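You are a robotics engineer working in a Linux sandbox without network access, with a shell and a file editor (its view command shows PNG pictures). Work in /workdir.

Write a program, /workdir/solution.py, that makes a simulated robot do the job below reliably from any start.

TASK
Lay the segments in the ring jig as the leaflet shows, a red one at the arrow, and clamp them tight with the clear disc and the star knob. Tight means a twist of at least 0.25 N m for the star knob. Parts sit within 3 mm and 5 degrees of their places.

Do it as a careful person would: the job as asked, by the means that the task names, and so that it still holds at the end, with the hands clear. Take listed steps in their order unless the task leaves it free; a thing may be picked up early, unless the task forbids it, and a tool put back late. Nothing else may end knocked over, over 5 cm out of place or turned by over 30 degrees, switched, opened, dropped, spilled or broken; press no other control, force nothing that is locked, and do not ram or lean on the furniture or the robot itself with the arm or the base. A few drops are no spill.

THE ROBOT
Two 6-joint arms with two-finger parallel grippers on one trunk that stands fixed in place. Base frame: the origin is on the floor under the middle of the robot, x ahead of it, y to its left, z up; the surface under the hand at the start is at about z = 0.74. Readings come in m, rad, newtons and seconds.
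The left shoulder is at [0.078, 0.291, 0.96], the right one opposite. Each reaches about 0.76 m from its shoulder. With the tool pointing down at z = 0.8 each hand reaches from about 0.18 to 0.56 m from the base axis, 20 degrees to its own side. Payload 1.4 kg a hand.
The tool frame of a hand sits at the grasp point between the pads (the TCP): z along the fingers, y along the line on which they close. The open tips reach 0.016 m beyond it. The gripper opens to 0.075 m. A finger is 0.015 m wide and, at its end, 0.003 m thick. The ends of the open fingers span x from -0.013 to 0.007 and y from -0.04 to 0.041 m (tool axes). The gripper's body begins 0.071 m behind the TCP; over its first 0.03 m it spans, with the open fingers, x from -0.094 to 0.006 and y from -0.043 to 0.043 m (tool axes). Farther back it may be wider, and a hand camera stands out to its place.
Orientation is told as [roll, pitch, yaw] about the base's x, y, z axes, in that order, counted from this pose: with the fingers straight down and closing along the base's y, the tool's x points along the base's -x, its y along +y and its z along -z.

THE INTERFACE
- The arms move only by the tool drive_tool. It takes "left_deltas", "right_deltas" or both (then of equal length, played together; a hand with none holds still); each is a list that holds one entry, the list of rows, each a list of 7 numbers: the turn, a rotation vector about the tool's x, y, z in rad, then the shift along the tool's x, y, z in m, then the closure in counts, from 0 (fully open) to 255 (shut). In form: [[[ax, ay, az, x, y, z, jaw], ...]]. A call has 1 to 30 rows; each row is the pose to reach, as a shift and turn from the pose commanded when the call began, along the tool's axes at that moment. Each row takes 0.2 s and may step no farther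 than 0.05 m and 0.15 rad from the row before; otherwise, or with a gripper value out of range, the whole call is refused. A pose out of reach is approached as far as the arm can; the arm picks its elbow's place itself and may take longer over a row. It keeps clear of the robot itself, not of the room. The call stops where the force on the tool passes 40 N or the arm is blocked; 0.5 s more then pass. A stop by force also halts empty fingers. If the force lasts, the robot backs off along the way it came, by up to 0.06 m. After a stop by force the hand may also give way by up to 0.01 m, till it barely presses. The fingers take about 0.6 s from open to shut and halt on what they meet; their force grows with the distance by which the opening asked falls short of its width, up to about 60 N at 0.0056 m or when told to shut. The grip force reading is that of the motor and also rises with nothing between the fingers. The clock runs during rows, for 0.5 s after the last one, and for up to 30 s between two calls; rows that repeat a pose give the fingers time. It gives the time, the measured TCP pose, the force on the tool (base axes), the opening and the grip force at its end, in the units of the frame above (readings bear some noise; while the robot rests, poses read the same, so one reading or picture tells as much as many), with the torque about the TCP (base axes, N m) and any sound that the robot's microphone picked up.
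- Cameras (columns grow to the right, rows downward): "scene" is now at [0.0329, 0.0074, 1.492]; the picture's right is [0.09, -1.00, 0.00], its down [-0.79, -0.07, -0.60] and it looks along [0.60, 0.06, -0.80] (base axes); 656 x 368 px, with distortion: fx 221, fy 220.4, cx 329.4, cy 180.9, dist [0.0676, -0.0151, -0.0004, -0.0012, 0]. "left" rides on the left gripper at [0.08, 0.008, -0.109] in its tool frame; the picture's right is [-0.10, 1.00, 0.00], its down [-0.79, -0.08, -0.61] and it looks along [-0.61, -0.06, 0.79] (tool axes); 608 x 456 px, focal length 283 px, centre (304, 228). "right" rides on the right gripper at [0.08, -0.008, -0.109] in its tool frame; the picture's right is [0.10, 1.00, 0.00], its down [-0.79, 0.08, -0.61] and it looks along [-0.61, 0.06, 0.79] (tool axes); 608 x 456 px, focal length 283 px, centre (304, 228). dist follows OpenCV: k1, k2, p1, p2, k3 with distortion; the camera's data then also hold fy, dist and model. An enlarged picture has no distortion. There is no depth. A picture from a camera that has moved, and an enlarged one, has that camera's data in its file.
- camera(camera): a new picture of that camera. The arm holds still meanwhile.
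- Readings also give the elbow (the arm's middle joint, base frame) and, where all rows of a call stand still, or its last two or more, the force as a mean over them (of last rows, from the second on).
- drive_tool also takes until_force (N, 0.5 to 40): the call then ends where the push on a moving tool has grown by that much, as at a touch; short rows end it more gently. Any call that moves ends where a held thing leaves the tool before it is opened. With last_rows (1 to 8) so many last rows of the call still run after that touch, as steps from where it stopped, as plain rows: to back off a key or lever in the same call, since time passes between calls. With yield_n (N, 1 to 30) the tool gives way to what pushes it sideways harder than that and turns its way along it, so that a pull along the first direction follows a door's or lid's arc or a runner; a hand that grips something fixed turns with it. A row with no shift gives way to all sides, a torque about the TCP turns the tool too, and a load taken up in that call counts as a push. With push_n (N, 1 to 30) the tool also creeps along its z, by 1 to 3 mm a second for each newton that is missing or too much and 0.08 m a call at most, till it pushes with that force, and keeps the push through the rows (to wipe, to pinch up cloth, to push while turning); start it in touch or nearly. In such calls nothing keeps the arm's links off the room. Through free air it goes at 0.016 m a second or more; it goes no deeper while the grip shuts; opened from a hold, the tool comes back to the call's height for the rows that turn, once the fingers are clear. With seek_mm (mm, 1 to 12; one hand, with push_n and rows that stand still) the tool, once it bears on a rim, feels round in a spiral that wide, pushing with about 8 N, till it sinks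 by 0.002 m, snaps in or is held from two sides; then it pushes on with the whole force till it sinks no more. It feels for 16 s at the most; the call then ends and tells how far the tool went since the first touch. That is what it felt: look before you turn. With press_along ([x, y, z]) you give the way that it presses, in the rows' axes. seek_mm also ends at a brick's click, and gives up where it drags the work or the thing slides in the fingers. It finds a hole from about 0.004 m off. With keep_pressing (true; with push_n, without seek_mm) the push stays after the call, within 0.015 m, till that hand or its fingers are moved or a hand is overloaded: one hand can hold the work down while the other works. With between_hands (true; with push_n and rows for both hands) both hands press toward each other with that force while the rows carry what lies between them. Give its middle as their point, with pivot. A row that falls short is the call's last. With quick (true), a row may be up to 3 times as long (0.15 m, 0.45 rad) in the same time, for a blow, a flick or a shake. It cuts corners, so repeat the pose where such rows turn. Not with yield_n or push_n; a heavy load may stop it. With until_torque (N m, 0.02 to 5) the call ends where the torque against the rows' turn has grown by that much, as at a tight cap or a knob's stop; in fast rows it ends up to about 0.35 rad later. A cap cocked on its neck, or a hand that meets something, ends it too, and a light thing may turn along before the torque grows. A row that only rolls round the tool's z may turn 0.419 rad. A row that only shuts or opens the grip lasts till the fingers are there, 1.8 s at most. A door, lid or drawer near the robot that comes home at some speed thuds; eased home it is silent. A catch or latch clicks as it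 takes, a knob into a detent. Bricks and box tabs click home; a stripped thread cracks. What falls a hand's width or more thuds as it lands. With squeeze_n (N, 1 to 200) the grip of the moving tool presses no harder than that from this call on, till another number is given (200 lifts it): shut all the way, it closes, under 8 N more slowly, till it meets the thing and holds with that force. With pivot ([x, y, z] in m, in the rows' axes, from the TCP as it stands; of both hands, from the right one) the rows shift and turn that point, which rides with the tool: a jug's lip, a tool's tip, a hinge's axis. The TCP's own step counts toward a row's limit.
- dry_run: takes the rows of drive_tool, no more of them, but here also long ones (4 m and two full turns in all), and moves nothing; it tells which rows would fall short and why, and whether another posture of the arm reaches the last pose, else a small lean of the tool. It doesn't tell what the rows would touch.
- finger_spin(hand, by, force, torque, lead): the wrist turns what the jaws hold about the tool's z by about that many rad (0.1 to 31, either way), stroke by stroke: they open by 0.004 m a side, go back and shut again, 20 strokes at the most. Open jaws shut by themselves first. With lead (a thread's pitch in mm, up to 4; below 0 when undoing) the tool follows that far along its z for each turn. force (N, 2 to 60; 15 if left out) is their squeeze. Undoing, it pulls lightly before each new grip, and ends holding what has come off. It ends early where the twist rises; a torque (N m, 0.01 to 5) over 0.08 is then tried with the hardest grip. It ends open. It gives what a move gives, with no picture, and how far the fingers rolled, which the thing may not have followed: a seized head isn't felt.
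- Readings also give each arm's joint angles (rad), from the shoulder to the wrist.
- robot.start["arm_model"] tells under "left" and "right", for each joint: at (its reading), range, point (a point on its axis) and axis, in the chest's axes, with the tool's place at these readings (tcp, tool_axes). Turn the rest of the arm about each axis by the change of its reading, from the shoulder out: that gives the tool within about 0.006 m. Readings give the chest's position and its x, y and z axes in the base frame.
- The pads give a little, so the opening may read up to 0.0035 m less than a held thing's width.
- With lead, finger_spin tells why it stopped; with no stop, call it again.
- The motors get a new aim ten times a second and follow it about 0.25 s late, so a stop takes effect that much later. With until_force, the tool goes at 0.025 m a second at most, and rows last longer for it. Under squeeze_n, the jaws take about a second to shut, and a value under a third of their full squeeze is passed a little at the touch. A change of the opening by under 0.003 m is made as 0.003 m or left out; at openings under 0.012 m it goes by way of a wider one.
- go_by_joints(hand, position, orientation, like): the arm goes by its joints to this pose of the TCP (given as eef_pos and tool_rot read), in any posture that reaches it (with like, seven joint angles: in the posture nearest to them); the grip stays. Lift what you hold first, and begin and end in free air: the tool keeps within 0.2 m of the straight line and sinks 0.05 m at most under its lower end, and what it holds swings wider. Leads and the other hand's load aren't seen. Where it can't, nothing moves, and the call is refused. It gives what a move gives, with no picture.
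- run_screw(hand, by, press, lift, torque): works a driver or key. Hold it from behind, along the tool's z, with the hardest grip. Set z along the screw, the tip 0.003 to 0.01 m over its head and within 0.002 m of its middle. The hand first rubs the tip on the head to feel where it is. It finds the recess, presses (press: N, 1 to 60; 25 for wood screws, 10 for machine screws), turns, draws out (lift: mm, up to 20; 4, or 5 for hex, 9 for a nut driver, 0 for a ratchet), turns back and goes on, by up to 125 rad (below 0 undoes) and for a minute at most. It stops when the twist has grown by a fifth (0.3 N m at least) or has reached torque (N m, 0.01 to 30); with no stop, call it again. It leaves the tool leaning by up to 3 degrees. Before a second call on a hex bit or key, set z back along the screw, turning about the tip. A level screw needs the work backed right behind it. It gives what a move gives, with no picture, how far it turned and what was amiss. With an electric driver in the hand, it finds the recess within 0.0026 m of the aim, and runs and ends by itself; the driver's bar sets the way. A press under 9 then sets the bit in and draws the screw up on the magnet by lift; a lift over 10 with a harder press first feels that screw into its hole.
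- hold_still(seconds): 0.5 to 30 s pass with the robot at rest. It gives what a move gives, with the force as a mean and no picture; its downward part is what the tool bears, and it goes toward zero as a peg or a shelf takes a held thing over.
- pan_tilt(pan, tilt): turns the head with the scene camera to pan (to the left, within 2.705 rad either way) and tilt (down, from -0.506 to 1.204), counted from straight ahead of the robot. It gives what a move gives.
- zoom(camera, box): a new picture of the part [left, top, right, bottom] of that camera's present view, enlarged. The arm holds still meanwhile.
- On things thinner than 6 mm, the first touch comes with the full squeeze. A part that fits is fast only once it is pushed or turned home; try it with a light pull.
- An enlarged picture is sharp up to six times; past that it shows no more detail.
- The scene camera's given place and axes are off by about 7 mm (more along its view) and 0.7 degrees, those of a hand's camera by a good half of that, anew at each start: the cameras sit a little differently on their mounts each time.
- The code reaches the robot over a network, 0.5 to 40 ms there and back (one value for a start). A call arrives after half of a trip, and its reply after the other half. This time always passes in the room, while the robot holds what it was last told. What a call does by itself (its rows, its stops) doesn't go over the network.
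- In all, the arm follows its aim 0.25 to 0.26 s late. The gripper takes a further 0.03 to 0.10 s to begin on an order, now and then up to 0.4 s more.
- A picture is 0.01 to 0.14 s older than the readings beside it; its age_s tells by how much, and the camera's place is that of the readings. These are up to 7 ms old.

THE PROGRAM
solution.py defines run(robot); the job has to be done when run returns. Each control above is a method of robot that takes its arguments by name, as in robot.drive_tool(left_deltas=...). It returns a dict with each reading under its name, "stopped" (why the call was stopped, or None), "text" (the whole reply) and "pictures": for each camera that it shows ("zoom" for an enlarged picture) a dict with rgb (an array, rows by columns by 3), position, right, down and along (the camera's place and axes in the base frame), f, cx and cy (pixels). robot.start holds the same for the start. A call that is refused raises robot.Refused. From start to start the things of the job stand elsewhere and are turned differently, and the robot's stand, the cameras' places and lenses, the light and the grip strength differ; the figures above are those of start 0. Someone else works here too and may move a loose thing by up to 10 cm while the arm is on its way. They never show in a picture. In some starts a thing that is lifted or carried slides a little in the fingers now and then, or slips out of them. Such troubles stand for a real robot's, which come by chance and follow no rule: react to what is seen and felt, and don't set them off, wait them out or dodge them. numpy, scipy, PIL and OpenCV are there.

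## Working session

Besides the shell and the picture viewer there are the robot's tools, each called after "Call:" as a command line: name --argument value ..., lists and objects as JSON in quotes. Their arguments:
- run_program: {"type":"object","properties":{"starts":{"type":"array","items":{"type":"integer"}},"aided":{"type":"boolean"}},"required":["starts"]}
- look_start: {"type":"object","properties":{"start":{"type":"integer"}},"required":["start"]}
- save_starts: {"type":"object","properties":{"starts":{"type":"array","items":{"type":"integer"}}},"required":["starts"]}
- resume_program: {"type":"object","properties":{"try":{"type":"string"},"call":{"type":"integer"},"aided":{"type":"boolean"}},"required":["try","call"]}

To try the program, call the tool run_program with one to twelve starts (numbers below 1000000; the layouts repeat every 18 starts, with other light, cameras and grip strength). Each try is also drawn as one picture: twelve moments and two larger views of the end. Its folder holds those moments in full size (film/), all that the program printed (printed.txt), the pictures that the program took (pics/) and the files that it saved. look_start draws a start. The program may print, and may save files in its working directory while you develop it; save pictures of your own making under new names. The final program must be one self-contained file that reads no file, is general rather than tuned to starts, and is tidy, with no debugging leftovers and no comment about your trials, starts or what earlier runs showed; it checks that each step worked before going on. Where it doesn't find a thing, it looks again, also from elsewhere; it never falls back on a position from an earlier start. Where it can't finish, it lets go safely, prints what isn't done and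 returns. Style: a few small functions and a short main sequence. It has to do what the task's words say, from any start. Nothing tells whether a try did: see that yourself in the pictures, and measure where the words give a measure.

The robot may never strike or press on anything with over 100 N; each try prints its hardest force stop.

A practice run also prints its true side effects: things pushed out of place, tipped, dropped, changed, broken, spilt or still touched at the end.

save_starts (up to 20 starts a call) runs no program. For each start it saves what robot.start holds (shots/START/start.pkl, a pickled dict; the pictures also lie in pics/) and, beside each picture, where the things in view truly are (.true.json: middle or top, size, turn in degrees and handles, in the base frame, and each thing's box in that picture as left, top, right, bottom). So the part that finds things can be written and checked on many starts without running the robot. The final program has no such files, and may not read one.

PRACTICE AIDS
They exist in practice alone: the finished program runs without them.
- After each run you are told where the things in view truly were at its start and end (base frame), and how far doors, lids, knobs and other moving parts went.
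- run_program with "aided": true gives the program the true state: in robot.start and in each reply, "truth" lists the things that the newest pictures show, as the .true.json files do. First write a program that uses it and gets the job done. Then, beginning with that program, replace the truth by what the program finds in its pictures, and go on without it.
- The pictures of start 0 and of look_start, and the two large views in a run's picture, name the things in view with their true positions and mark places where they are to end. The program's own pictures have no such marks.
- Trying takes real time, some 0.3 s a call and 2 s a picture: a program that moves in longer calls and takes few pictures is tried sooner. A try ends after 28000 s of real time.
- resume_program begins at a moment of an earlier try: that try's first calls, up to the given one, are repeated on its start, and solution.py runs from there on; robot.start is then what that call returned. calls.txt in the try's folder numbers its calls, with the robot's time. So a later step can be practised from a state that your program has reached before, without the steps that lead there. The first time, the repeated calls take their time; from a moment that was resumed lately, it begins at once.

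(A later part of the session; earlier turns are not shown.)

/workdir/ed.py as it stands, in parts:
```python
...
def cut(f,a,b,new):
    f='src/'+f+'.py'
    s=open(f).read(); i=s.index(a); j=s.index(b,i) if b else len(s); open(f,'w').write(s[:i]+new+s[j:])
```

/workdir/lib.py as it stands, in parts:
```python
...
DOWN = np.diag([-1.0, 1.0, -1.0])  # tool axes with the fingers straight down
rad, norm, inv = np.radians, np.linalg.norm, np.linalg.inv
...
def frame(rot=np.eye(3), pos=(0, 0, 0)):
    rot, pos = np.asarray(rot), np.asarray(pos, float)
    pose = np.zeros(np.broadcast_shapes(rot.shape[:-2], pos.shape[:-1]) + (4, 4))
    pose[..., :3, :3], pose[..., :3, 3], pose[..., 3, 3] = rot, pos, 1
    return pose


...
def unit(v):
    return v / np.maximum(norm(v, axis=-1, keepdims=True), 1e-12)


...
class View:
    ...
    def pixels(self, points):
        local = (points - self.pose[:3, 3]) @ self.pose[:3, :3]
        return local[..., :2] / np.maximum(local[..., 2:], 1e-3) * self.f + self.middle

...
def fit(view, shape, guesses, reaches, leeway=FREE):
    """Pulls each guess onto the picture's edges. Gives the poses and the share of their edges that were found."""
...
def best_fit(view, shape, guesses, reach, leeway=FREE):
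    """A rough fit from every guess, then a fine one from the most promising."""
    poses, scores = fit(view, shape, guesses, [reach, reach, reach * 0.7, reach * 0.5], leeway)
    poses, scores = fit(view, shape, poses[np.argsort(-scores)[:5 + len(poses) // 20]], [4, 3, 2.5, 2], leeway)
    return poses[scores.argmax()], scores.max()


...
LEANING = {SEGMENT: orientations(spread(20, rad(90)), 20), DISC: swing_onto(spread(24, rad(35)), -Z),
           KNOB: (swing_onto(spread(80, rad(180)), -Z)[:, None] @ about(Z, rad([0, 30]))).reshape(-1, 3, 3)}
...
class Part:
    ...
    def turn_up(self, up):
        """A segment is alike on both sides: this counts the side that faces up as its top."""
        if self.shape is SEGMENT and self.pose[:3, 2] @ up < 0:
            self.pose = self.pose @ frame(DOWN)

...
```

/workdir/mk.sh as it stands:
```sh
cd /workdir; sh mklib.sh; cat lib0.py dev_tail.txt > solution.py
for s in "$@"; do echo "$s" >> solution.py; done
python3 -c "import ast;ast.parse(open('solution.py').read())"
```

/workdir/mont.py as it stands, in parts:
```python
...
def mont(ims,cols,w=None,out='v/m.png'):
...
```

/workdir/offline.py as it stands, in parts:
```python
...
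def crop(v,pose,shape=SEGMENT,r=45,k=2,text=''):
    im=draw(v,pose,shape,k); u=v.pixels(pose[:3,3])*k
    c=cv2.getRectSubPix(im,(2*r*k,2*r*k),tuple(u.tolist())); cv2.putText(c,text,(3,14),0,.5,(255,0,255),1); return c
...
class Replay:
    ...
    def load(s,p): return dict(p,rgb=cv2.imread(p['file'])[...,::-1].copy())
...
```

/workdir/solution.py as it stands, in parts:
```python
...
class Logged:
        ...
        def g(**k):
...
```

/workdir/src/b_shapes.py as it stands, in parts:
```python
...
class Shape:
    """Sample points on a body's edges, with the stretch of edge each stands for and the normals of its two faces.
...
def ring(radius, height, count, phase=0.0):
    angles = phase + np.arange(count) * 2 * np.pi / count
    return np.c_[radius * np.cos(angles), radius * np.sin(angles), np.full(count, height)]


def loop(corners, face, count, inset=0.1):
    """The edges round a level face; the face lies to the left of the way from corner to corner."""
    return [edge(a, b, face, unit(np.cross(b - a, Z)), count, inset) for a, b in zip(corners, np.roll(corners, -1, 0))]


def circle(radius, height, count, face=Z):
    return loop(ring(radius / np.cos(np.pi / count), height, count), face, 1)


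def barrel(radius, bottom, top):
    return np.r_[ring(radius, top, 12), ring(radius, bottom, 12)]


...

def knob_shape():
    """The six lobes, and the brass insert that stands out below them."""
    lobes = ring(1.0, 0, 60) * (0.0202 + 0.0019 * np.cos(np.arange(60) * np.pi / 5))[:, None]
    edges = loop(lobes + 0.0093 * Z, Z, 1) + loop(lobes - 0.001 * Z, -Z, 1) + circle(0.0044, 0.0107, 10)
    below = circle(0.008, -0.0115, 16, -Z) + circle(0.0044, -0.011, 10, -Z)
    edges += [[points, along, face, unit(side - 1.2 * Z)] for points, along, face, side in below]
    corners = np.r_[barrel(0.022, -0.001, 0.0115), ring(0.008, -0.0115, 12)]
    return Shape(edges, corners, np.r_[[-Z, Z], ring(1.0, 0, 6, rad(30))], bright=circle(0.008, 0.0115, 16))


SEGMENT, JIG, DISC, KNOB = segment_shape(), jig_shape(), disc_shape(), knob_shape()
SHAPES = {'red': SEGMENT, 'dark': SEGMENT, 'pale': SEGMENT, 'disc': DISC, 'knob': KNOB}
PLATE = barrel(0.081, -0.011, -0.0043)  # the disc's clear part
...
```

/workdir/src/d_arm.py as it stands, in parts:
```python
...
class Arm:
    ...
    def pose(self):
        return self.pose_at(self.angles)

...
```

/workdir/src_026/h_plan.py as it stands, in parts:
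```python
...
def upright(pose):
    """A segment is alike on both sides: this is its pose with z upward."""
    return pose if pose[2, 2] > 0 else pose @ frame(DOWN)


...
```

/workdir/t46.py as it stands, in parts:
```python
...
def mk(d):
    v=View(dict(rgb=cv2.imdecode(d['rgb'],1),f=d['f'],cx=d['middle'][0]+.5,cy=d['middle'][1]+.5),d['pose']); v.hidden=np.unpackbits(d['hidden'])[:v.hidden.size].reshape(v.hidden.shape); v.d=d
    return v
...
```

```bash
cd /workdir && cat t53.py; echo ------; cat t51.py; echo -----; cat t46.py; echo ----; cat t34.py; echo ----; cat t21.py; echo ---; cat mklib.sh; cat ed.py; cat lg.sh; nproc
```

```text
from t46 import *
K=pickle.load(open('knobs.pkl','rb'))[:8]
def shape(rb=.008,zb=-.0115,zl=-.001,zt=.0093,rl=.0202):
    lobes = ring(1.0, 0, 60) * (rl + 0.0019 * np.cos(np.arange(60) * np.pi / 5))[:, None]
    edges = loop(lobes + zt * Z, Z, 1) + loop(lobes + zl * Z, -Z, 1) + circle(0.0044, 0.0107, 10)
    below = circle(rb, zb, 16, -Z) + circle(0.0044, zb+.0005, 10, -Z)
    edges += [[points, along, face, unit(side - 1.2 * Z)] for points, along, face, side in below]
    return Shape(edges, None, None, bright=circle(0.008, 0.0115, 16))
V=[mk(k[1]) for k in K]; P=[]
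for v,k in zip(V,K):
    p,s=best_fit(v,shape(),frame(LEANING[KNOB],np.r_[[k[2]],k[2]+ring(.005,0,5)][:,None]),8,np.array([1,1,1,.02,.02,.003])); P.append(p); print(k[0],round(s,2),int(np.degrees(np.arccos(p[2,2]))),end=' | ')
print(); par=dict(rb=.008,zb=-.0115,zl=-.001,zt=.0093)
def sc(par,upd=False):
    S=shape(**par); r=[fit(v,S,p,[5,4,3,2]) for v,p in zip(V,P)]
    if upd: P[:]=[x[0][0] for x in r]
    return np.array([x[1][0] for x in r])
for it in range(2):
  for k in par:
    c=par[k]+np.arange(-5,6)*.0004; s=[sc({**par,k:x}).mean() for x in c]; par[k]=c[np.argmax(s)]
  print({k:round(float(x),4) for k,x in par.items()},sc(par,True))
mont([crop(v,p,shape(**par),100,2) for v,p in zip(V,P)],4,300)
------
from t46 import *
import sys,time
from t21 import play,R
def load(run,k=-1):
    D=pickle.load(open(f'runs/{run}/dev.pkl','rb')); st=list(D['states'].values())[k]; r=Replay(run)
    T=Table.__new__(Table); T.__dict__.update(st[2]); T.robot=r; T.picture=r.load(r.whole); T.loose=[]; T.topmost=None
    arms=[Arm(R,x) for x in('left','right')]
    for a,d in zip(arms,st): a.base,a.offsets,a.mount=d['base'],d['offsets'],d['mount']
    return D,T,arms,r
if __name__=='__main__':
  ims=[]
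  for s in sys.argv[1:]:
    D,T,arms,r=load(s); r.since=[p['n'] for p in r.all if p['kind']=='zoom' and p['f']<700][-1]; T.dev=[]; t0=time.time(); T.survey()
    print(s,len(T.filled),T.topmost and T.topmost.kind,f'{time.time()-t0:.0f}s',[(p.kind,p.pose[:3,3].round(3).tolist(),int(np.degrees(np.arccos(p.pose[2,2]-1e-9)))) for p in T.loose if p.kind==T.due or p.kind in SEATED],[(k,round(float(c),2)) for k,c,_,_ in T.dev if k in SEATED])
    for k,sc,p,v in T.dev:
        if k in SEATED: ims.append(crop(v,p,SHAPES[k],50,3,f'{s[-2:]} {k} {sc:.2f}'))
    try: m=choose_move(arms,T,0); g=m.grasp; print('   ',m.part.kind,m.arm.side,round(m.cost,1),g['width'],g['opening'],'lean',np.degrees(np.arccos(-(m.part.pose@g['entry'])[2,2])).round(),'rel',np.degrees(np.arccos(-g['pose'][2,2])).round())
    except Trouble as e: print('   ',e)
  mont(ims[:18],6,200)
-----
from offline import *
from mont import mont
np.set_printoptions(precision=2,suppress=True,linewidth=190)
_c={}
def getview(run,name):
    if run not in _c: _c.clear(); _c[run]={v['name']:v for v in pickle.load(open(f'runs/{run}/dev.pkl','rb'))['views']}
    return mk(_c[run][name])
def mk(d):
    v=View(dict(rgb=cv2.imdecode(d['rgb'],1),f=d['f'],cx=d['middle'][0]+.5,cy=d['middle'][1]+.5),d['pose']); v.hidden=np.unpackbits(d['hidden'])[:v.hidden.size].reshape(v.hidden.shape); v.d=d
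    return v
if __name__=='__main__':
  ims=[]
  for run,n,i in [('028_start56',25,0),('028_start56',100,6),('028_start56',166,6),('028_start66',172,6),('026_start32',98,2),('028_start60',34,8),('027_start51',105,6),('028_start54',158,2),('028_start71',92,2),('028_start64',90,6),('027_start49',144,2),('028_start56',133,11)]:
    v=getview(run,f'd{n:03d}_laid.jpg'); ims.append(crop(v,v.d['marks'][0][i],SEGMENT_TOP,50,2,f'{run[-2:]} {n} {i}'))
  mont(ims,6,200)
----
from offline import *
from mont import mont
np.set_printoptions(precision=2,suppress=True,linewidth=190)
ims=[]
for s in (19,20,21,24,28,32,33,35):
    d=pickle.load(open(f'runs/010_start{s}/data.pkl','rb')); r=FakeRobot(d)
    T=Table(r,0); T.dev=[]; T.survey()
    tr=d['truth']; tr=tr['things'] if isinstance(tr,dict) else tr
    j=[t for t in tr if t['name']=='ring jig'][0]; off=T.jig[:3,3]-[*j['centre'][:2],TABLE]
    print(s,''.join(p.kind[0] if p.shape is SEGMENT else p.kind[0].upper() for p in T.loose),T.topmost,[(k,round(float(sc),2)) for k,sc,_,_ in T.dev if k in SEATED],end=' ')
    for t in tr:
        for p in T.loose:
            if p.kind in SEATED and p.kind in t['name']: print((p.pose[:3,3]-off-t['centre'])*1e3,np.degrees(np.arccos(min(1,p.pose[2,2]))).round(),end=' ')
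    print()
    for k,sc,p,v in T.dev:
        if k in SEATED: ims.append(crop(v,p,SHAPES[k],50,3,f'{k} {sc:.2f}'))
mont(ims,8,240)
----
from offline import *
import time,sys
np.set_printoptions(precision=3,suppress=True,linewidth=190)
start=pickle.load(open('shots/0/start.pkl','rb'))
class R: start=start
deg=lambda c:np.degrees(np.arccos(np.clip(c,-1,1)))
def play(T,arms):
    out=[]; stalls=0
    for step in range(40):
        if T.due=='knob' and T.topmost.kind=='knob': break
        try: m=choose_move(arms,T,.3*max(stalls-1,0))
        except Trouble as e: out.append(f'STUCK {e}'); break
        g=m.grasp; tool=m.part.pose@g['entry']; k=m.part.kind; room=(g['opening']-g['width'])/2; tilt=deg(g['entry'][:3,2]@g['pose'][:3,2])
        o=f'{k[:1] if m.part.shape is SEGMENT else k}{m.arm.side[0].upper()} c{m.cost:.1f} w{g["width"]*1e3:.0f}'+(f' r{room*1e3:.0f}' if room<.0085 else '')+(f' TILT{tilt:.0f}' if tilt>1 else '')+f' l{deg(-tool[2,2]):.0f}'
        T.loose.remove(m.part); H=T.heights(); c=seat_costs(m.arm,T,k,H,g['pose'][None])[0]; stalls+=1
        if c.min()<NEVER and k==T.due:
            stalls=0
            if k in SEATED: T.topmost=Part(k,T.jig@seats(k)[0])
            else: p=np.nonzero(np.array(PATTERN)==k)[0][c.argmin()]; T.filled.append(p); T.fixed.add(apply(T.pockets[p],SEGMENT.corners)); o+=f'>{p}({c.min():.1f})'
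        else:
            c,i,tool=plan_release(m.arm,m.part.shape,np.array([g]),rest_places(arms,T,k),H)
            p=upright(tool@inv(g['pose'])); tip=deg(p[2,2]); drop=apply(p,m.part.shape.corners)[:,2].min()-H.under(p[:3,3])
            p=frame(swing_onto(p[:3,2],Z)@p[:3,:3],[*p[:2,3],H.under(p[:3,3])+.01]); T.loose.append(Part(k,p))
            o+=f'>{p[:2,3].round(2)}'+(f' tip{tip:.0f} drop{drop*1e3:.0f} l{deg(-tool[2,2]):.0f}' if tip>1 or drop>.0005 else '')
        out.append(o)
    return out
if __name__=='__main__':
  for s in map(int,sys.argv[1:]):
    d=pickle.load(open(f'runs/010_start{s}/data.pkl','rb')); r=FakeRobot(d)
    T=Table(r,0); T.survey(); arms=[Arm(R,x) for x in('left','right')]; t0=time.time(); out=play(T,arms)
    print(s,len(out),f'{time.time()-t0:.0f}s',' | '.join(out))
---
cd /workdir; cat src/a_geom.py src/b_shapes.py src/c_view.py src/d_arm.py src/f_table.py $(ls src/g_*.py src/h_*.py src/i_*.py src/j_*.py 2>/dev/null) > lib0.py; (cat lib0.py; echo "def dev(*a): pass") > lib.py
def sub(f,a,b,n=1):
    f='src/'+f+'.py' if '/' not in f else f
    s=open(f).read(); assert s.count(a)==n,(f,a,s.count(a)); open(f,'w').write(s.replace(a,b))
def cut(f,a,b,new):
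    f='src/'+f+'.py'
    s=open(f).read(); i=s.index(a); j=s.index(b,i) if b else len(s); open(f,'w').write(s[:i]+new+s[j:])
# condensed log
grep -v " hold \| jig \| cal \| laid \| take \| state\| topmost \| down \| stroke \| calibrated " runs/$1/dev.txt | sed 's/^\[\([0-9]*\) [0-9]*s\]/\1/; s/  */ /g; s/ d[0-9]*_[a-z]*.jpg//; s/survey filled \[.*\] loose/S/; s/[0-9]* \(grip\|place\|above\|seen\|move\) /\1 /; s/ width / /; s/ miss \[.*//' | cut -c1-${2:-90} | awk '/ S /{printf "\n"} {printf "%s| ", $0}'; echo
2
```

```bash
cd /workdir && diff -r src_026 src; ls runs | tail -30
```

```text
diff -r src_026/b_shapes.py src/b_shapes.py
76c76
<     """The six lobes and the brass insert."""
---
>     """The six lobes, and the brass insert that stands out below them."""
79c79,82
<     return Shape(edges, barrel(0.022, -0.0115, 0.0115), np.array([-Z]), bright=circle(0.008, 0.0115, 16))
---
>     below = circle(0.008, -0.0115, 16, -Z) + circle(0.0044, -0.011, 10, -Z)
>     edges += [[points, along, face, unit(side - 1.2 * Z)] for points, along, face, side in below]
>     corners = np.r_[barrel(0.022, -0.001, 0.0115), ring(0.008, -0.0115, 12)]
>     return Shape(edges, corners, np.r_[[-Z, Z], ring(1.0, 0, 6, rad(30))], bright=circle(0.008, 0.0115, 16))
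diff -r src_026/d_arm.py src/d_arm.py
55,56c55,57
<         """How far the joints stay from their ends and the elbow from straight, in rad; below 0 is out of reach."""
<         angles = self.angles_for(pose)
---
>         """How far the arm stays from its joints' ends, from straight or folded, from the stand and from the other hand.
>         It counts in rad; below 0 is out of reach."""
>         angles, wrist = self.angles_for(pose), pose[..., :2, :3] @ self.link.wrist + pose[..., :2, 3]
58,59c59,61
<         apart = norm((pose[..., :2, :3] @ self.link.wrist + pose[..., :2, 3]) - self.other_hand, axis=-1)
<         return np.min([ends, angles[..., 2] + min(self.offsets[2], 0) - 0.3, 1.15 - abs(angles[..., 0]), 4 * (apart - 0.21)], 0)
---
>         elbow = np.minimum(angles[..., 2] + min(self.offsets[2], 0) - 0.3, 2.2 - angles[..., 2])
>         room = np.minimum(6 * (wrist[..., 0] - STAND - 0.08), 4 * (norm(wrist - self.other_hand, axis=-1) - 0.21))
>         return np.min([ends, elbow, room, 1.15 - abs(angles[..., 0])], 0)
diff -r src_026/f_table.py src/f_table.py
72,73c72,73
<     black = binary_fill_holes(binary_closing((bright < -0.42) & (red < 0.05) & ((red > -0.07) | (bright < -1)), disc(2)))
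<     return {('disc', 'knob'): binary_opening(black, disc(6)), ('red',): red > 0.42,
---
>     black, brass = (bright < -0.42) & (red < 0.05) & ((red > -0.07) | (bright < -1)), (yellow > 0.4) & (red < yellow / 2)
>     return {('disc', 'knob'): binary_opening(binary_fill_holes(binary_closing(black | brass, disc(2))), disc(4)), ('red',): red > 0.42,
82c82
<     return frame(swing_onto(lowest, -Z) @ pose[:3, :3], pose[:3, 3]) if lowest[2] < -np.cos(rad(7)) else None
---
>     return frame(swing_onto(lowest, -Z) @ pose[:3, :3], pose[:3, 3]) if lowest[2] < -np.cos(rad(11)) else None
96,97c96,99
< LYING = {SEGMENT: orientations(SEGMENT.faces[1:5], 15), DISC: np.eye(3)[None], KNOB: about(Z, rad(np.arange(0, 60, 15)))}
< LEANING = {SEGMENT: orientations(spread(20, rad(90)), 20), DISC: swing_onto(spread(12, rad(20)), -Z), KNOB: swing_onto(spread(24, rad(50)), -Z)}
---
> LYING = {SEGMENT: orientations(SEGMENT.faces[1:5], 15), KNOB: orientations(KNOB.faces[:3], 15), DISC: np.eye(3)[None]}
> LEANING = {SEGMENT: orientations(spread(20, rad(90)), 20), DISC: swing_onto(spread(24, rad(35)), -Z),
>            KNOB: (swing_onto(spread(80, rad(180)), -Z)[:, None] @ about(Z, rad([0, 30]))).reshape(-1, 3, 3)}
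> COCKED = nudge(np.r_[np.zeros((1, 6)), np.c_[ring(0.22, 0, 6), ring(0, 0.0035, 6)]])  # a segment in its pocket, or on a wall of it
116c118
<     feet = shape.points if shape is SEGMENT else shape.corners * [0.5, 0.5, 1]
---
>     feet = np.r_[shape.points, shape.corners]
121a124,128
> def is_cocked(view, pocket):
>     poses, scores = fit(view, SEGMENT_TOP, pocket @ COCKED, [5, 4, 3, 2], np.array([0.1, 0.1, 0.1, 0.002, 0.002, 0.001]))
>     return poses[scores.argmax(), 2, 2] < np.cos(rad(7))
> 
> 
125a133,137
>     def turn_up(self, up):
>         """A segment is alike on both sides: this counts the side that faces up as its top."""
>         if self.shape is SEGMENT and self.pose[:3, 2] @ up < 0:
>             self.pose = self.pose @ frame(DOWN)
> 
225c237
<             guesses = self.jig @ frame(LYING[SHAPES[kind]], np.outer(seated + np.arange(0, 0.03, 0.004), Z)[:, None])
---
>             guesses = self.jig @ frame(about(Z, rad([0, 15, 30, 45])), np.outer(seated + np.arange(0, 0.03, 0.004), Z)[:, None])
239c251,252
<         self.filled = [i for i in range(12) if kinds[i] == PATTERN[i] and scores[i] > 0.55 and offsets[i] < 0.002]
---
>         self.filled = [i for i, pocket in enumerate(self.pockets)
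>                        if kinds[i] == PATTERN[i] and scores[i] > 0.55 and offsets[i] < 0.0025 and not is_cocked(view, pocket)]
256c269
<         self.fixed.add(prism(combinations((0, STAND), (-1, 1)).T, 0.9))
---
>         self.fixed.add(prism(combinations((0, STAND), (-1, 1)).T, TABLE + 0.03))
263c276,277
<             self.coloured.append(corners)
---
>             if self.due not in SEATED:
>                 self.coloured.append(corners)
267c281
<             self.coloured.append(apply(self.jig, barrel(0.09, RIM, STUD_TOP)))
---
>             self.coloured.append(apply(self.jig, barrel(0.021, SEATED['disc'] - 0.005, self.topmost.corners[:, 2].max() - TABLE)))
275c289
<             untried = mask.copy()
---
>             untried = mask & (self.due not in SEATED or self.due in kinds)
diff -r src_026/h_plan.py src/h_plan.py
34,38c34,38
< def round_grasps(step, depth, lean_cost):
<     """Grasps from above across the hub or the knob, with the fingertips that far below its middle."""
<     yaw, lean = combinations(rad(np.arange(30, 390, step)), rad(np.arange(-30, 31, 7.5)))
<     poses = frame(about(Z, yaw + np.pi / 2) @ about(Y, lean) @ DOWN, np.outer(0.004 * abs(lean) + 0.004 - depth, Z))
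<     return grasp_table(poses @ frame(pos=-0.012 * Z), 0.04, lean_cost * abs(lean), [(0.005, 0), (0.009, 0)])
---
> def round_grasps(step, widest, depth, lean_cost):
>     """Grasps across the hub or the knob, up to some degrees off its axis, with the fingertips that far past its middle."""
>     yaw, lean = combinations(rad(np.arange(0, 360, step)), rad(np.arange(-widest, widest + 1, 7.5)))
>     poses = frame(about(Z, yaw) @ about(Y, lean) @ DOWN, np.outer(0.004 * np.sin(1.3 * abs(lean)) + 0.004 - depth, Z))
>     return grasp_table(poses @ frame(pos=-0.012 * Z), 0.041, np.minimum(lean_cost * abs(lean), 3), [(0.005, 0), (0.009, 0)])
41c41
< GRASPS = {DISC: round_grasps(15, 0.0005, 1), KNOB: round_grasps(30, 0.003, 10),
---
> GRASPS = {DISC: round_grasps(15, 30, 0.0005, 1), KNOB: round_grasps(30, 150, 0.003, 10),
44c44,46
<                          segment_grasps(X, 0.038, 0.013, (0, 0.002, 0.01), 0.35, 1.2)]}
---
>                          segment_grasps(X, 0.038, 0.013, (0, 0.002, 0.01), 0.35, 1.2),
>                          segment_grasps(X, 0.037, 0.006, (0, 0.002, 0.01), 0.35, 4)]}
> TIPPING = {SEGMENT: rad([0, 12, 24, 32, 40]), KNOB: rad([0, 15, 30, 45, 60, 70, 90]), DISC: [0]}  # how far from flat it may be let go
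81c83
<         return strain(arm, tools)
---
>         return np.where(holds[:, None, 2, 2] < -0.8, strain(arm, tools), NEVER)
90,94d91
< def upright(pose):
<     """A segment is alike on both sides: this is its pose with z upward."""
<     return pose if pose[2, 2] > 0 else pose @ frame(DOWN)
< 
< 
119,120c116
<     ways = ((0, np.pi), rad([0, 12, 24, 32, 40])) if shape is SEGMENT else ([0], [0])
<     index, flip, tip = combinations(np.argsort(grasps['cost'])[:500], *ways)
---
>     index, flip, tip = combinations(np.argsort(grasps['cost'])[:500], (0, np.pi) if shape is SEGMENT else [0], TIPPING[shape])
143c139
<         part.pose = upright(part.pose)
---
>         part.turn_up(Z)
168c164
<     astray = [part for part in table.loose if norm((part.pose - table.jig)[:2, 3]) < 0.09]
---
>     astray = [part for part in table.loose if norm((part.pose - table.jig)[:2, 3]) < (0.16 if part.shape is DISC else 0.09)]
diff -r src_026/i_act.py src/i_act.py
72c72
<         if as_planned:
---
>         if as_planned and arm.leeway(part.pose @ grasp['entry']) > -0.05:
88c88
<         pose, leeway = shifted(pose, -pose[1, 3] * Y), ON_PADS + [0, 0, 0.3 * (arm.held.shape is KNOB), 0, 0, 0]
---
>         pose, leeway = shifted(pose, -pose[1, 3] * Y), ON_PADS + np.r_[0.3 * abs(pose[:3, 2]) * (arm.held.shape is KNOB), 0, 0, 0]
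183,184c183
<     if arm.held.shape is SEGMENT and arm.held.pose[2, 2] > 0:
<         arm.held.pose = arm.held.pose @ frame(DOWN)
---
>     arm.held.turn_up(-Z)
025_start29
026_start21
026_start28
026_start29
026_start32
027_start37
027_start38
027_start40
027_start41
027_start42
027_start44
027_start45
027_start48
027_start49
027_start51
027_start52
027_start53
028_start54
028_start55
028_start56
028_start57
028_start60
028_start61
028_start64
028_start65
028_start66
028_start68
028_start69
028_start71
029_start60
```

```bash
cd /workdir && cat > t54.py <<'E'
from t46 import *
K=pickle.load(open('knobs.pkl','rb'))
print([(k[0],np.round(k[2],3)) for k in K])
ims=[]
for k in K[:12]:
    v=mk(k[1]); u=v.pixels(np.array(k[2])).astype(int); r=int(v.f*0.04/norm(v.pose[:3,3]-k[2]))
    im=cv2.copyMakeBorder(v.rgb,r,r,r,r,0)[u[1]:u[1]+2*r,u[0]:u[0]+2*r]
    im=(255*(im/255.)**.6).astype(np.uint8)
    ims.append(cv2.resize(im,(300,300),interpolation=cv2.INTER_CUBIC)[...,::-1])
while len(ims)%4: ims.append(ims[0]*0)
cv2.imwrite('v/m.png',np.vstack([np.hstack(ims[i:i+4]) for i in range(0,len(ims),4)]))
E
python3 t54.py; cat offline.py; cat mont.py
```

```text
[(61, array([ 0.43, -0.22,  0.75])), (61, array([ 0.43, -0.22,  0.75])), (61, array([ 0.43, -0.22,  0.75])), (57, array([ 0.37, -0.39,  0.76])), (57, array([ 0.37, -0.39,  0.76])), (57, array([ 0.37, -0.39,  0.76])), (65, array([ 0.43, -0.15,  0.76])), (65, array([ 0.43, -0.15,  0.76])), (65, array([ 0.43, -0.15,  0.76])), (66, array([ 0.43, -0.42,  0.78]))]
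from lib import *
import pickle
class FakeRobot:
    def __init__(s,d): s.d=d; s.whole=View(d['whole'],camera_pose(d['whole'])); s.n=0
    def pan_tilt(s,**k): pass
    def camera(s,**k): return {'pictures':{'scene':s.d['whole']}}
    def zoom(s,camera,box):
        s.n+=1
        p=s.whole.ground(np.reshape(box,(2,2)).mean(0),TABLE+.02)
        if (box[2]-box[0])/s.whole.f>.8: return {'pictures':{'zoom':s.d['wide']}}
        def off(t):
            v=View(t,camera_pose(t)); return (abs(v.pixels(p)-[328,184])-[328,184]).max()
        return {'pictures':{'zoom':min(s.d['tiles'],key=off)}}
def draw(v,poses,shape=SEGMENT,k=2,im=None,col=(0,255,0)):
    if im is None: im=cv2.resize(v.rgb[...,::-1],None,fx=k,fy=k,interpolation=cv2.INTER_CUBIC)
    for p in np.reshape(poses,(-1,4,4)):
        _,_,_,_,seen=find_edges(v,shape,p[None],2.5)
        for u in v.pixels(apply(p,shape.points))[seen[0]>0]: cv2.circle(im,tuple((((u+.5)*k-.5)*8).astype(int).tolist()),8,col,-1,cv2.LINE_AA,3)
    return im
def crop(v,pose,shape=SEGMENT,r=45,k=2,text=''):
    im=draw(v,pose,shape,k); u=v.pixels(pose[:3,3])*k
    c=cv2.getRectSubPix(im,(2*r*k,2*r*k),tuple(u.tolist())); cv2.putText(c,text,(3,14),0,.5,(255,0,255),1); return c
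import json,glob
class Replay:
    """serves the scene zooms of a run by nearest view"""
    def __init__(s,run):
        s.run=run; s.all=[]
        for f in sorted(glob.glob(f'runs/{run}/pics/*.json')):
            if 'true' in f: continue
            p=json.load(open(f))
            if p['position'][2]>1.3: p['n']=int(f.split('/')[-1].split('_')[0]); p['file']=f.replace('json','png'); p['kind']=f[-9:-5]; s.all.append(p)
        s.whole=[p for p in s.all if p['kind']!='zoom'][-1]; s.since=0
    def load(s,p): return dict(p,rgb=cv2.imread(p['file'])[...,::-1].copy())
    def pan_tilt(s,**k): pass
    def camera(s,**k): return {'pictures':{'scene':s.load(s.whole)}}
    def zoom(s,camera,box):
        w=View(s.load(s.whole),camera_pose(s.whole)); p=w.ground(np.reshape(box,(2,2)).mean(0),TABLE+.02); f=w.f*656/(box[2]-box[0])
        def off(t):
            l=(p-t['position'])@camera_pose(t)[:3,:3]
            return norm(l[:2]/l[2]*t['f']+[t['cx']-328,t['cy']-184])+1000*abs(np.log(t['f']/f))+(0 if s.since<=t['n']<s.since+12 else 300)
        return {'pictures':{'zoom':s.load(min((t for t in s.all if t['kind']=='zoom'),key=off))}}
import sys,cv2,numpy as np
def mont(ims,cols,w=None,out='v/m.png'):
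    ims=[cv2.imread(i) if isinstance(i,str) else i for i in ims]
    w=w or ims[0].shape[1]
    ims=[cv2.resize(i,(w,int(i.shape[0]*w/i.shape[1])),interpolation=cv2.INTER_AREA if w<i.shape[1] else cv2.INTER_CUBIC) for i in ims]
    h=max(i.shape[0] for i in ims)
    rows=(len(ims)+cols-1)//cols
    M=np.zeros((rows*h,cols*w,3),np.uint8)
    for k,i in enumerate(ims): M[k//cols*h:k//cols*h+i.shape[0],k%cols*w:k%cols*w+w]=i
    cv2.imwrite(out,M)
if __name__=='__main__':
    mont(sys.argv[3:],int(sys.argv[1]),int(sys.argv[2]))
```

View /workdir/v/m.png

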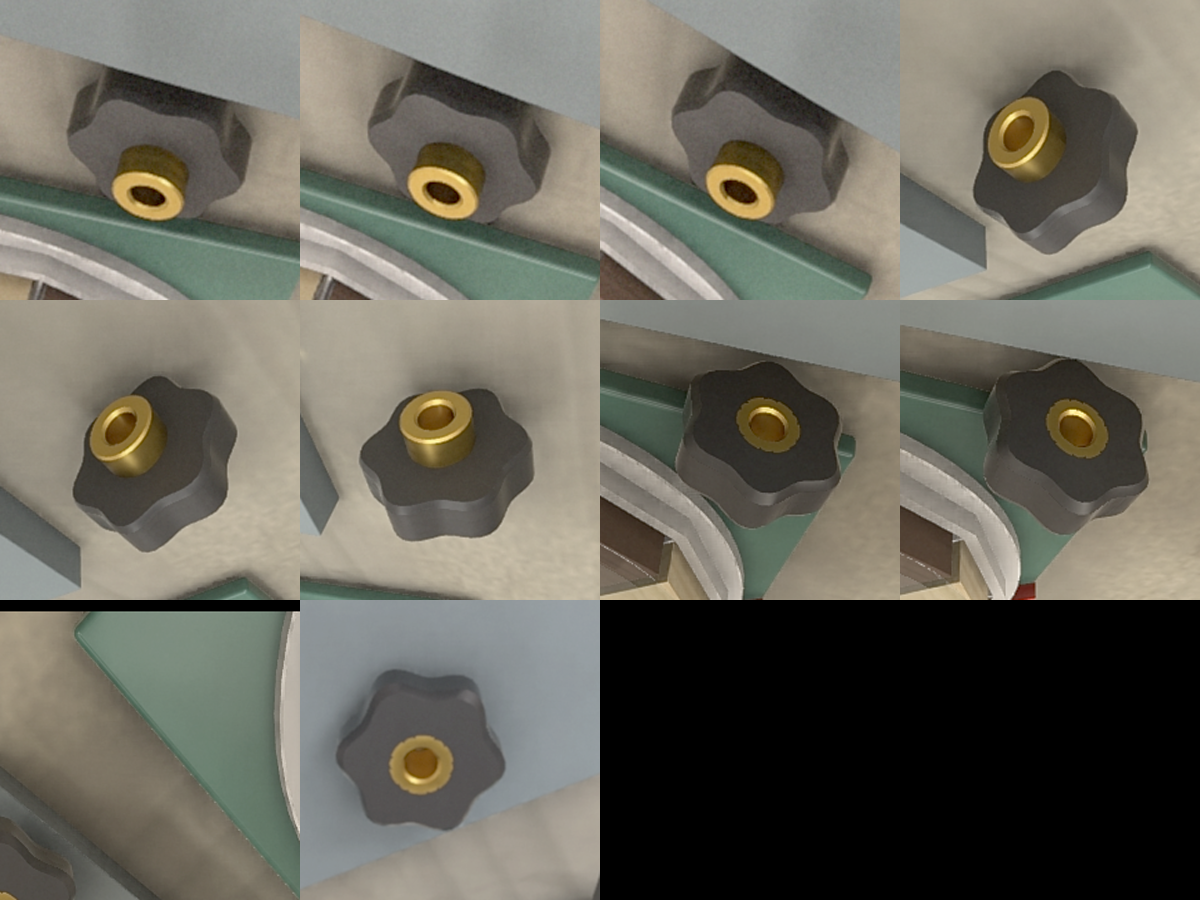

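```bash
cd /workdir && cat > t53.py <<'E'
from t46 import *
K=pickle.load(open('knobs.pkl','rb')); K=K[:8]+K[9:]
def shape(rb=.0084,zb=.0111,zl=-.0015,zt=.0093,rl=.0202,rbore=.0044):
    lobes = ring(1.0, 0, 60) * (rl + 0.0019 * np.cos(np.arange(60) * np.pi / 5))[:, None]
    edges = loop(lobes + zt * Z, Z, 1) + loop(lobes + zl * Z, -Z, 1)
    bright=[]
    for rot,radius,height in ((np.eye(3),.008,.0115),(DOWN,rb,zb)):
        bright+=[[points@rot,along@rot,face@rot,face@rot] for points,along,face,_ in circle(radius,height,16)]
        edges+=[[points@rot,along@rot,face@rot,face@rot] for points,along,face,_ in circle(rbore,height-.0006,10)]
    return Shape(edges, None, None, bright=bright)
V=[mk(k[1]) for k in K]; P=[]
for v,k in zip(V,K):
    p,s=best_fit(v,shape(),frame(LEANING[KNOB],np.r_[[k[2]],k[2]+ring(.005,0,5)][:,None]),12,np.array([1,1,1,.02,.02,.003])); P.append(p); print(k[0],round(s,2),int(np.degrees(np.arccos(p[2,2]))),end=' | ')
print(); par=dict(rb=.0084,zb=.0111,zl=-.0015,zt=.0093,rl=.0202,rbore=.0044)
def sc(par,upd=False):
    S=shape(**par); r=[fit(v,S,p,[5,4,3,2]) for v,p in zip(V,P)]
    if upd: P[:]=[x[0][0] for x in r]
    return np.array([x[1][0] for x in r])
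print(sc(par))
for it in range(2):
  for k in par:
    c=par[k]+np.arange(-4,5)*.0003; s=[sc({**par,k:x}).mean() for x in c]; par[k]=c[np.argmax(s)]
  print({k:round(float(x),4) for k,x in par.items()},sc(par,True))
mont([crop(v,p,shape(**par),100,2) for v,p in zip(V,P)],5,280)
E
python3 t53.py
```

```text
61 0.59 138 | 61 0.56 136 | 61 0.54 179 | 57 0.59 91 | 57 0.56 90 | 57 0.58 90 | 65 0.63 88 | 65 0.66 87 | 66 0.67 0 | 
[0.6  0.55 0.56 0.59 0.56 0.58 0.63 0.66 0.67]
{'rb': 0.0087, 'zb': 0.0111, 'zl': -0.0015, 'zt': 0.0096, 'rl': 0.0202, 'rbore': 0.0044} [0.6  0.56 0.55 0.61 0.59 0.59 0.61 0.66 0.65]
{'rb': 0.0087, 'zb': 0.0111, 'zl': -0.0015, 'zt': 0.0093, 'rl': 0.0205, 'rbore': 0.0044} [0.6  0.56 0.57 0.61 0.58 0.59 0.64 0.68 0.66]
```

View /workdir/v/m.png

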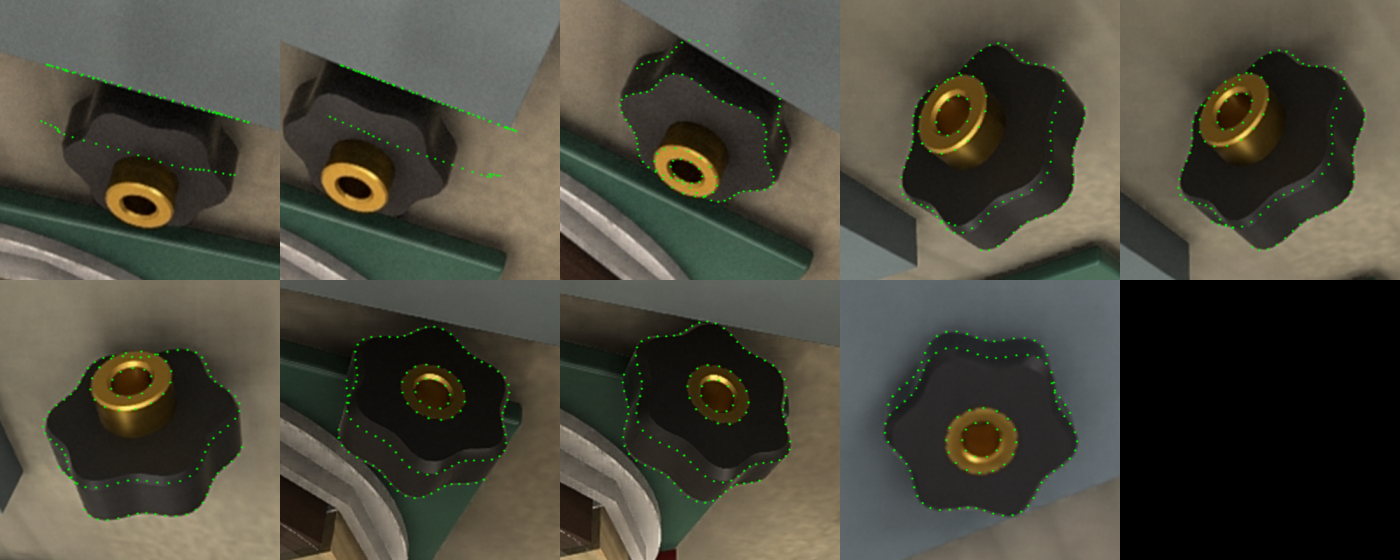

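```bash
cd /workdir && python3 - <<'E'
from ed import *
cut('b_shapes','def knob_shape','SEGMENT, JIG, DISC','''def knob_shape():
    """The six lobes, and the brass insert that lies flush with their top and stands out below them."""
    lobes = ring(1.0, 0, 60) * (0.0203 + 0.0019 * np.cos(np.arange(60) * np.pi / 5))[:, None]
    bore = circle(0.0044, 0.0106, 10)
    top = [[points, along, face, face] for points, along, face, _ in circle(0.008, 0.0115, 16) + bore]
    end = [[points @ DOWN, along @ DOWN, -face, unit(side + 1.2 * face) @ DOWN] for points, along, face, side in circle(0.0086, 0.0111, 16) + bore]
    edges = loop(lobes + 0.0093 * Z, Z, 1) + loop(lobes - 0.0013 * Z, -Z, 1) + top[16:] + end[16:]
    corners = np.r_[barrel(0.022, -0.001, 0.0115), ring(0.008, -0.0115, 12)]
    return Shape(edges, corners, np.r_[[-Z, Z], ring(1.0, 0, 6, rad(30))], bright=top[:16] + end[:16])


''')
s=open('t21.py').read().replace("p=upright(tool@inv(g['pose']));","q=Part(k,tool@inv(g['pose'])); q.turn_up(Z); p=q.pose;"); open('t21.py','w').write(s)
E
sh mk.sh; time python3 t51.py 028_start{61,57,65,66,69,71,68,60}
```

```text
028_start61 12 disc 3s [('knob', [0.426, -0.218, 0.752], 179)] [('knob', 0.65)]
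    knob right 18.6 0.041 0.059 lean 37.0 rel 142.0
028_start57 12 disc 0s [] []
    no knob part can be taken
028_start65 10 disc 5s [] [('knob', 0.45), ('knob', 0.43)]
    no knob part can be taken
028_start66 12 disc 3s [] [('knob', 0.45)]
    no knob part can be taken
028_start69 12 disc 3s [('knob', [0.599, -0.271, 0.755], 172)] [('knob', 0.59)]
    knob right 23.6 0.041 0.051000000000000004 lean 30.0 rel 142.0
028_start71 11 None 4s [('disc', [0.433, -0.246, 0.778], 16), ('knob', [0.468, -0.358, 0.769], 0)] [('disc', 0.68), ('knob', 0.77)]
    disc right 1.3 0.041 0.059 lean 16.0 rel 0.0
028_start68 2 None 7s [('knob', [0.421, -0.393, 0.769], 0), ('disc', [0.503, -0.549, 0.769], 0), ('red', [0.367, 0.045, 0.75], 0)] [('knob', 0.76), ('disc', 0.7)]
    red right 6.8 0.037 0.05499999999999999 lean 8.0 rel 8.0
028_start60 1 None 9s [('knob', [0.408, -0.35, 0.769], 0), ('disc', [0.52, -0.503, 0.769], 0), ('red', [0.425, -0.253, 0.778], 10), ('red', [0.188, 0.139, 0.77], 31)] [('knob', 0.72), ('disc', 0.67)]
    red right 0.8 0.03 0.048 lean 4.0 rel 8.0
real	0m35.419s
user	0m34.633s
sys	0m3.795s
```

View /workdir/v/m.png

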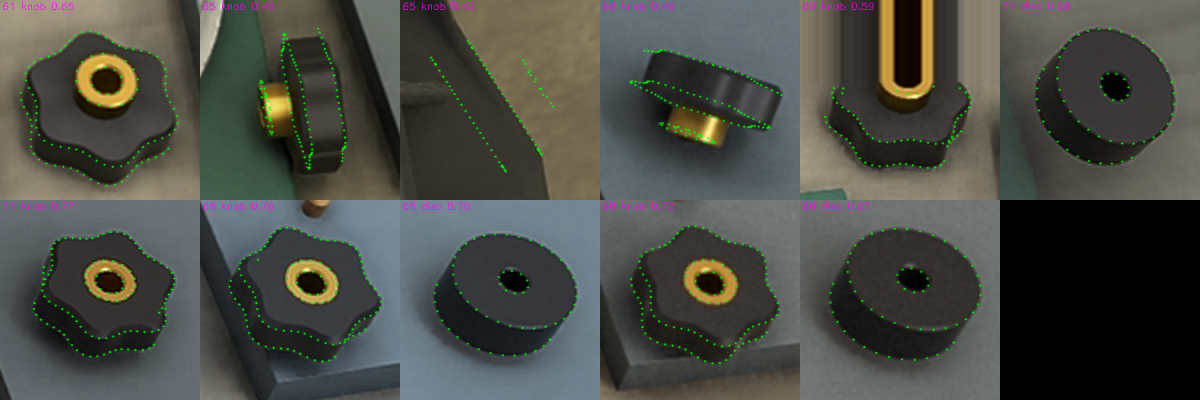

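```bash
cd /workdir && cat state.py; for s in 61 57 66 69 65; do echo == $s; grep -n "FORCED\| state\| survey" runs/028_start$s/dev.txt | tail -32 | grep -A4 FORCED | cut -c1-120 | tail -12; done; time python3 t34.py
```

```text
import pickle,sys,zlib,base64
st=pickle.load(open(f'runs/{sys.argv[1]}/dev.pkl','rb'))['states']; n=int(sys.argv[2])
print('STATE =',base64.b64encode(zlib.compress(pickle.dumps((n,st[n])))))
== 61
390:[711 956s] FORCED row 3/12 at [ 0.485 -0.093  0.862]
392:[714 965s] state
394:[716 965s] survey  filled [0, 1, 2, 3, 4, 5, 6, 7, 8, 9, 10, 11] loose K 
400:[728 980s] FORCED row 5/8 at [ 0.47  -0.135  0.876]
402:[731 990s] state
404:[733 990s] survey  filled [0, 1, 2, 3, 4, 5, 6, 7, 8, 9, 10, 11] loose  
410:[760 1032s] state
412:[762 1032s] survey  filled [0, 1, 2, 3, 4, 5, 6, 7, 8, 9, 10, 11] loose  
== 57
357:[701 1010s] FORCED row 0/8 at [ 0.483 -0.192  0.855]
359:[704 1018s] state
361:[706 1018s] survey  filled [0, 1, 2, 3, 4, 5, 6, 7, 8, 9, 10, 11] loose K 
372:[725 1038s] FORCED row 0/3 at [ 0.479 -0.189  0.831]
374:[728 1047s] state
376:[730 1047s] survey  filled [0, 1, 2, 3, 4, 5, 6, 7, 8, 9, 10, 11] loose  
383:[841 1179s] state
385:[843 1179s] survey  filled [0, 1, 2, 3, 4, 5, 6, 7, 8, 9, 10, 11] loose  
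== 66
427:[775 1025s] FORCED row 2/10 at [ 0.51  -0.235  0.858]
429:[778 1034s] state
431:[780 1034s] survey  filled [0, 1, 2, 3, 4, 5, 6, 7, 8, 9, 10, 11] loose K 
437:[793 1052s] FORCED row 3/22 at [ 0.44  -0.391  0.876]
439:[796 1060s] state
441:[799 1060s] survey  filled [0, 1, 2, 3, 4, 5, 6, 7, 8, 9, 10, 11] loose  
447:[827 1107s] state
449:[830 1107s] survey  filled [0, 1, 2, 3, 4, 5, 6, 7, 8, 9, 10, 11] loose  
== 69
381:[738 1050s] state
384:[741 1050s] survey  filled [0, 1, 2, 3, 4, 5, 6, 7, 8, 9, 10, 11] loose KD 
392:[757 1069s] FORCED row 9/23 at [ 0.439 -0.28   0.874]
394:[760 1077s] state
397:[762 1077s] survey  filled [0, 1, 2, 3, 4, 5, 6, 7, 8, 9, 10, 11] loose K 
418:[822 1180s] state
420:[825 1180s] survey  filled [0, 1, 2, 3, 4, 5, 6, 7, 8, 9, 10, 11] loose K 
426:[839 1200s] FORCED row 5/16 at [ 0.461 -0.242  0.902]
428:[842 1208s] state
430:[844 1208s] survey  filled [0, 1, 2, 3, 4, 5, 6, 7, 8, 9, 10, 11] loose  
438:[889 1283s] state
440:[891 1283s] survey  filled [0, 1, 2, 3, 4, 5, 6, 7, 8, 9, 10, 11] loose  
== 65
337:[665 897s] state
340:[668 897s] survey  filled [0, 1, 3, 4, 5, 7, 8, 9, 10, 11] loose K 
351:[718 985s] state
353:[721 985s] survey  filled [0, 1, 3, 4, 5, 7, 8, 9, 10, 11] loose K 
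359:[734 1004s] FORCED row 2/8 at [ 0.44  -0.151  0.88 ]
361:[737 1013s] state
363:[741 1013s] survey  filled [0, 1, 3, 4, 5, 7, 8, 9, 10, 11] loose K 
369:[753 1028s] FORCED row 16/26 at [ 0.444 -0.132  0.878]
371:[756 1039s] state
373:[760 1039s] survey  filled [0, 1, 3, 4, 5, 7, 8, 9, 10, 11] loose  
379:[783 1081s] state
381:[787 1081s] survey  filled [0, 1, 3, 4, 5, 7, 8, 9, 10, 11] loose  
19 DKrrrdddpppppp None [('disc', 0.7), ('knob', 0.77), ('knob', 0.54), ('knob', 0.55), ('knob', 0.43)] [ 3.61 -0.45  0.02] 0.0 [ 2.57 -0.26  0.5 ] 0.0 
20 KDrrrdddpppppp None [('knob', 0.72), ('disc', 0.67)] [-1.38 -0.41  0.01] 0.0 [-0.38 -0.56  0.5 ] 0.0 
21 KDKKrrrdddpppppp None [('knob', 0.78), ('disc', 0.7), ('knob', 0.49), ('knob', 0.47)] [ 0.57 -0.55  0.01] 0.0 [ 0.97 -0.71  0.5 ] 0.0 [ 16.82 595.74  13.5 ] 106.0 [ -5.72 595.77  13.  ] 106.0 
24 KDrrrdddpppppp None [('knob', 0.73), ('disc', 0.67), ('knob', 0.47)] [ 1.83 -0.24  0.  ] 0.0 [ 1.48 -1.09  0.5 ] 0.0 
28 DKrrrdddpppppp None [('disc', 0.68), ('knob', 0.73)] [ 0.39 -0.65  0.01] 0.0 [ 1.01 -0.63  0.5 ] 0.0 
32 KDrrrdddpppppp None [('knob', 0.76), ('disc', 0.68), ('knob', 0.52), ('knob', 0.61)] [ 3.49 -0.    0.01] 0.0 [ 1.71 -0.81  0.5 ] 0.0 
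33 DKrrrdddpppppp None [('disc', 0.7), ('knob', 0.79), ('knob', 0.58)] [ 3.36 -0.88  0.01] 0.0 [ 2.53 -0.39  0.49] 0.0 
35 DKrrrdddpppppp None [('disc', 0.69), ('knob', 0.73)] [ 3.4  -0.75  0.01] 0.0 [ 2.42 -0.9   0.49] 0.0 
real	1m22.633s
user	1m21.104s
sys	0m7.836s
```

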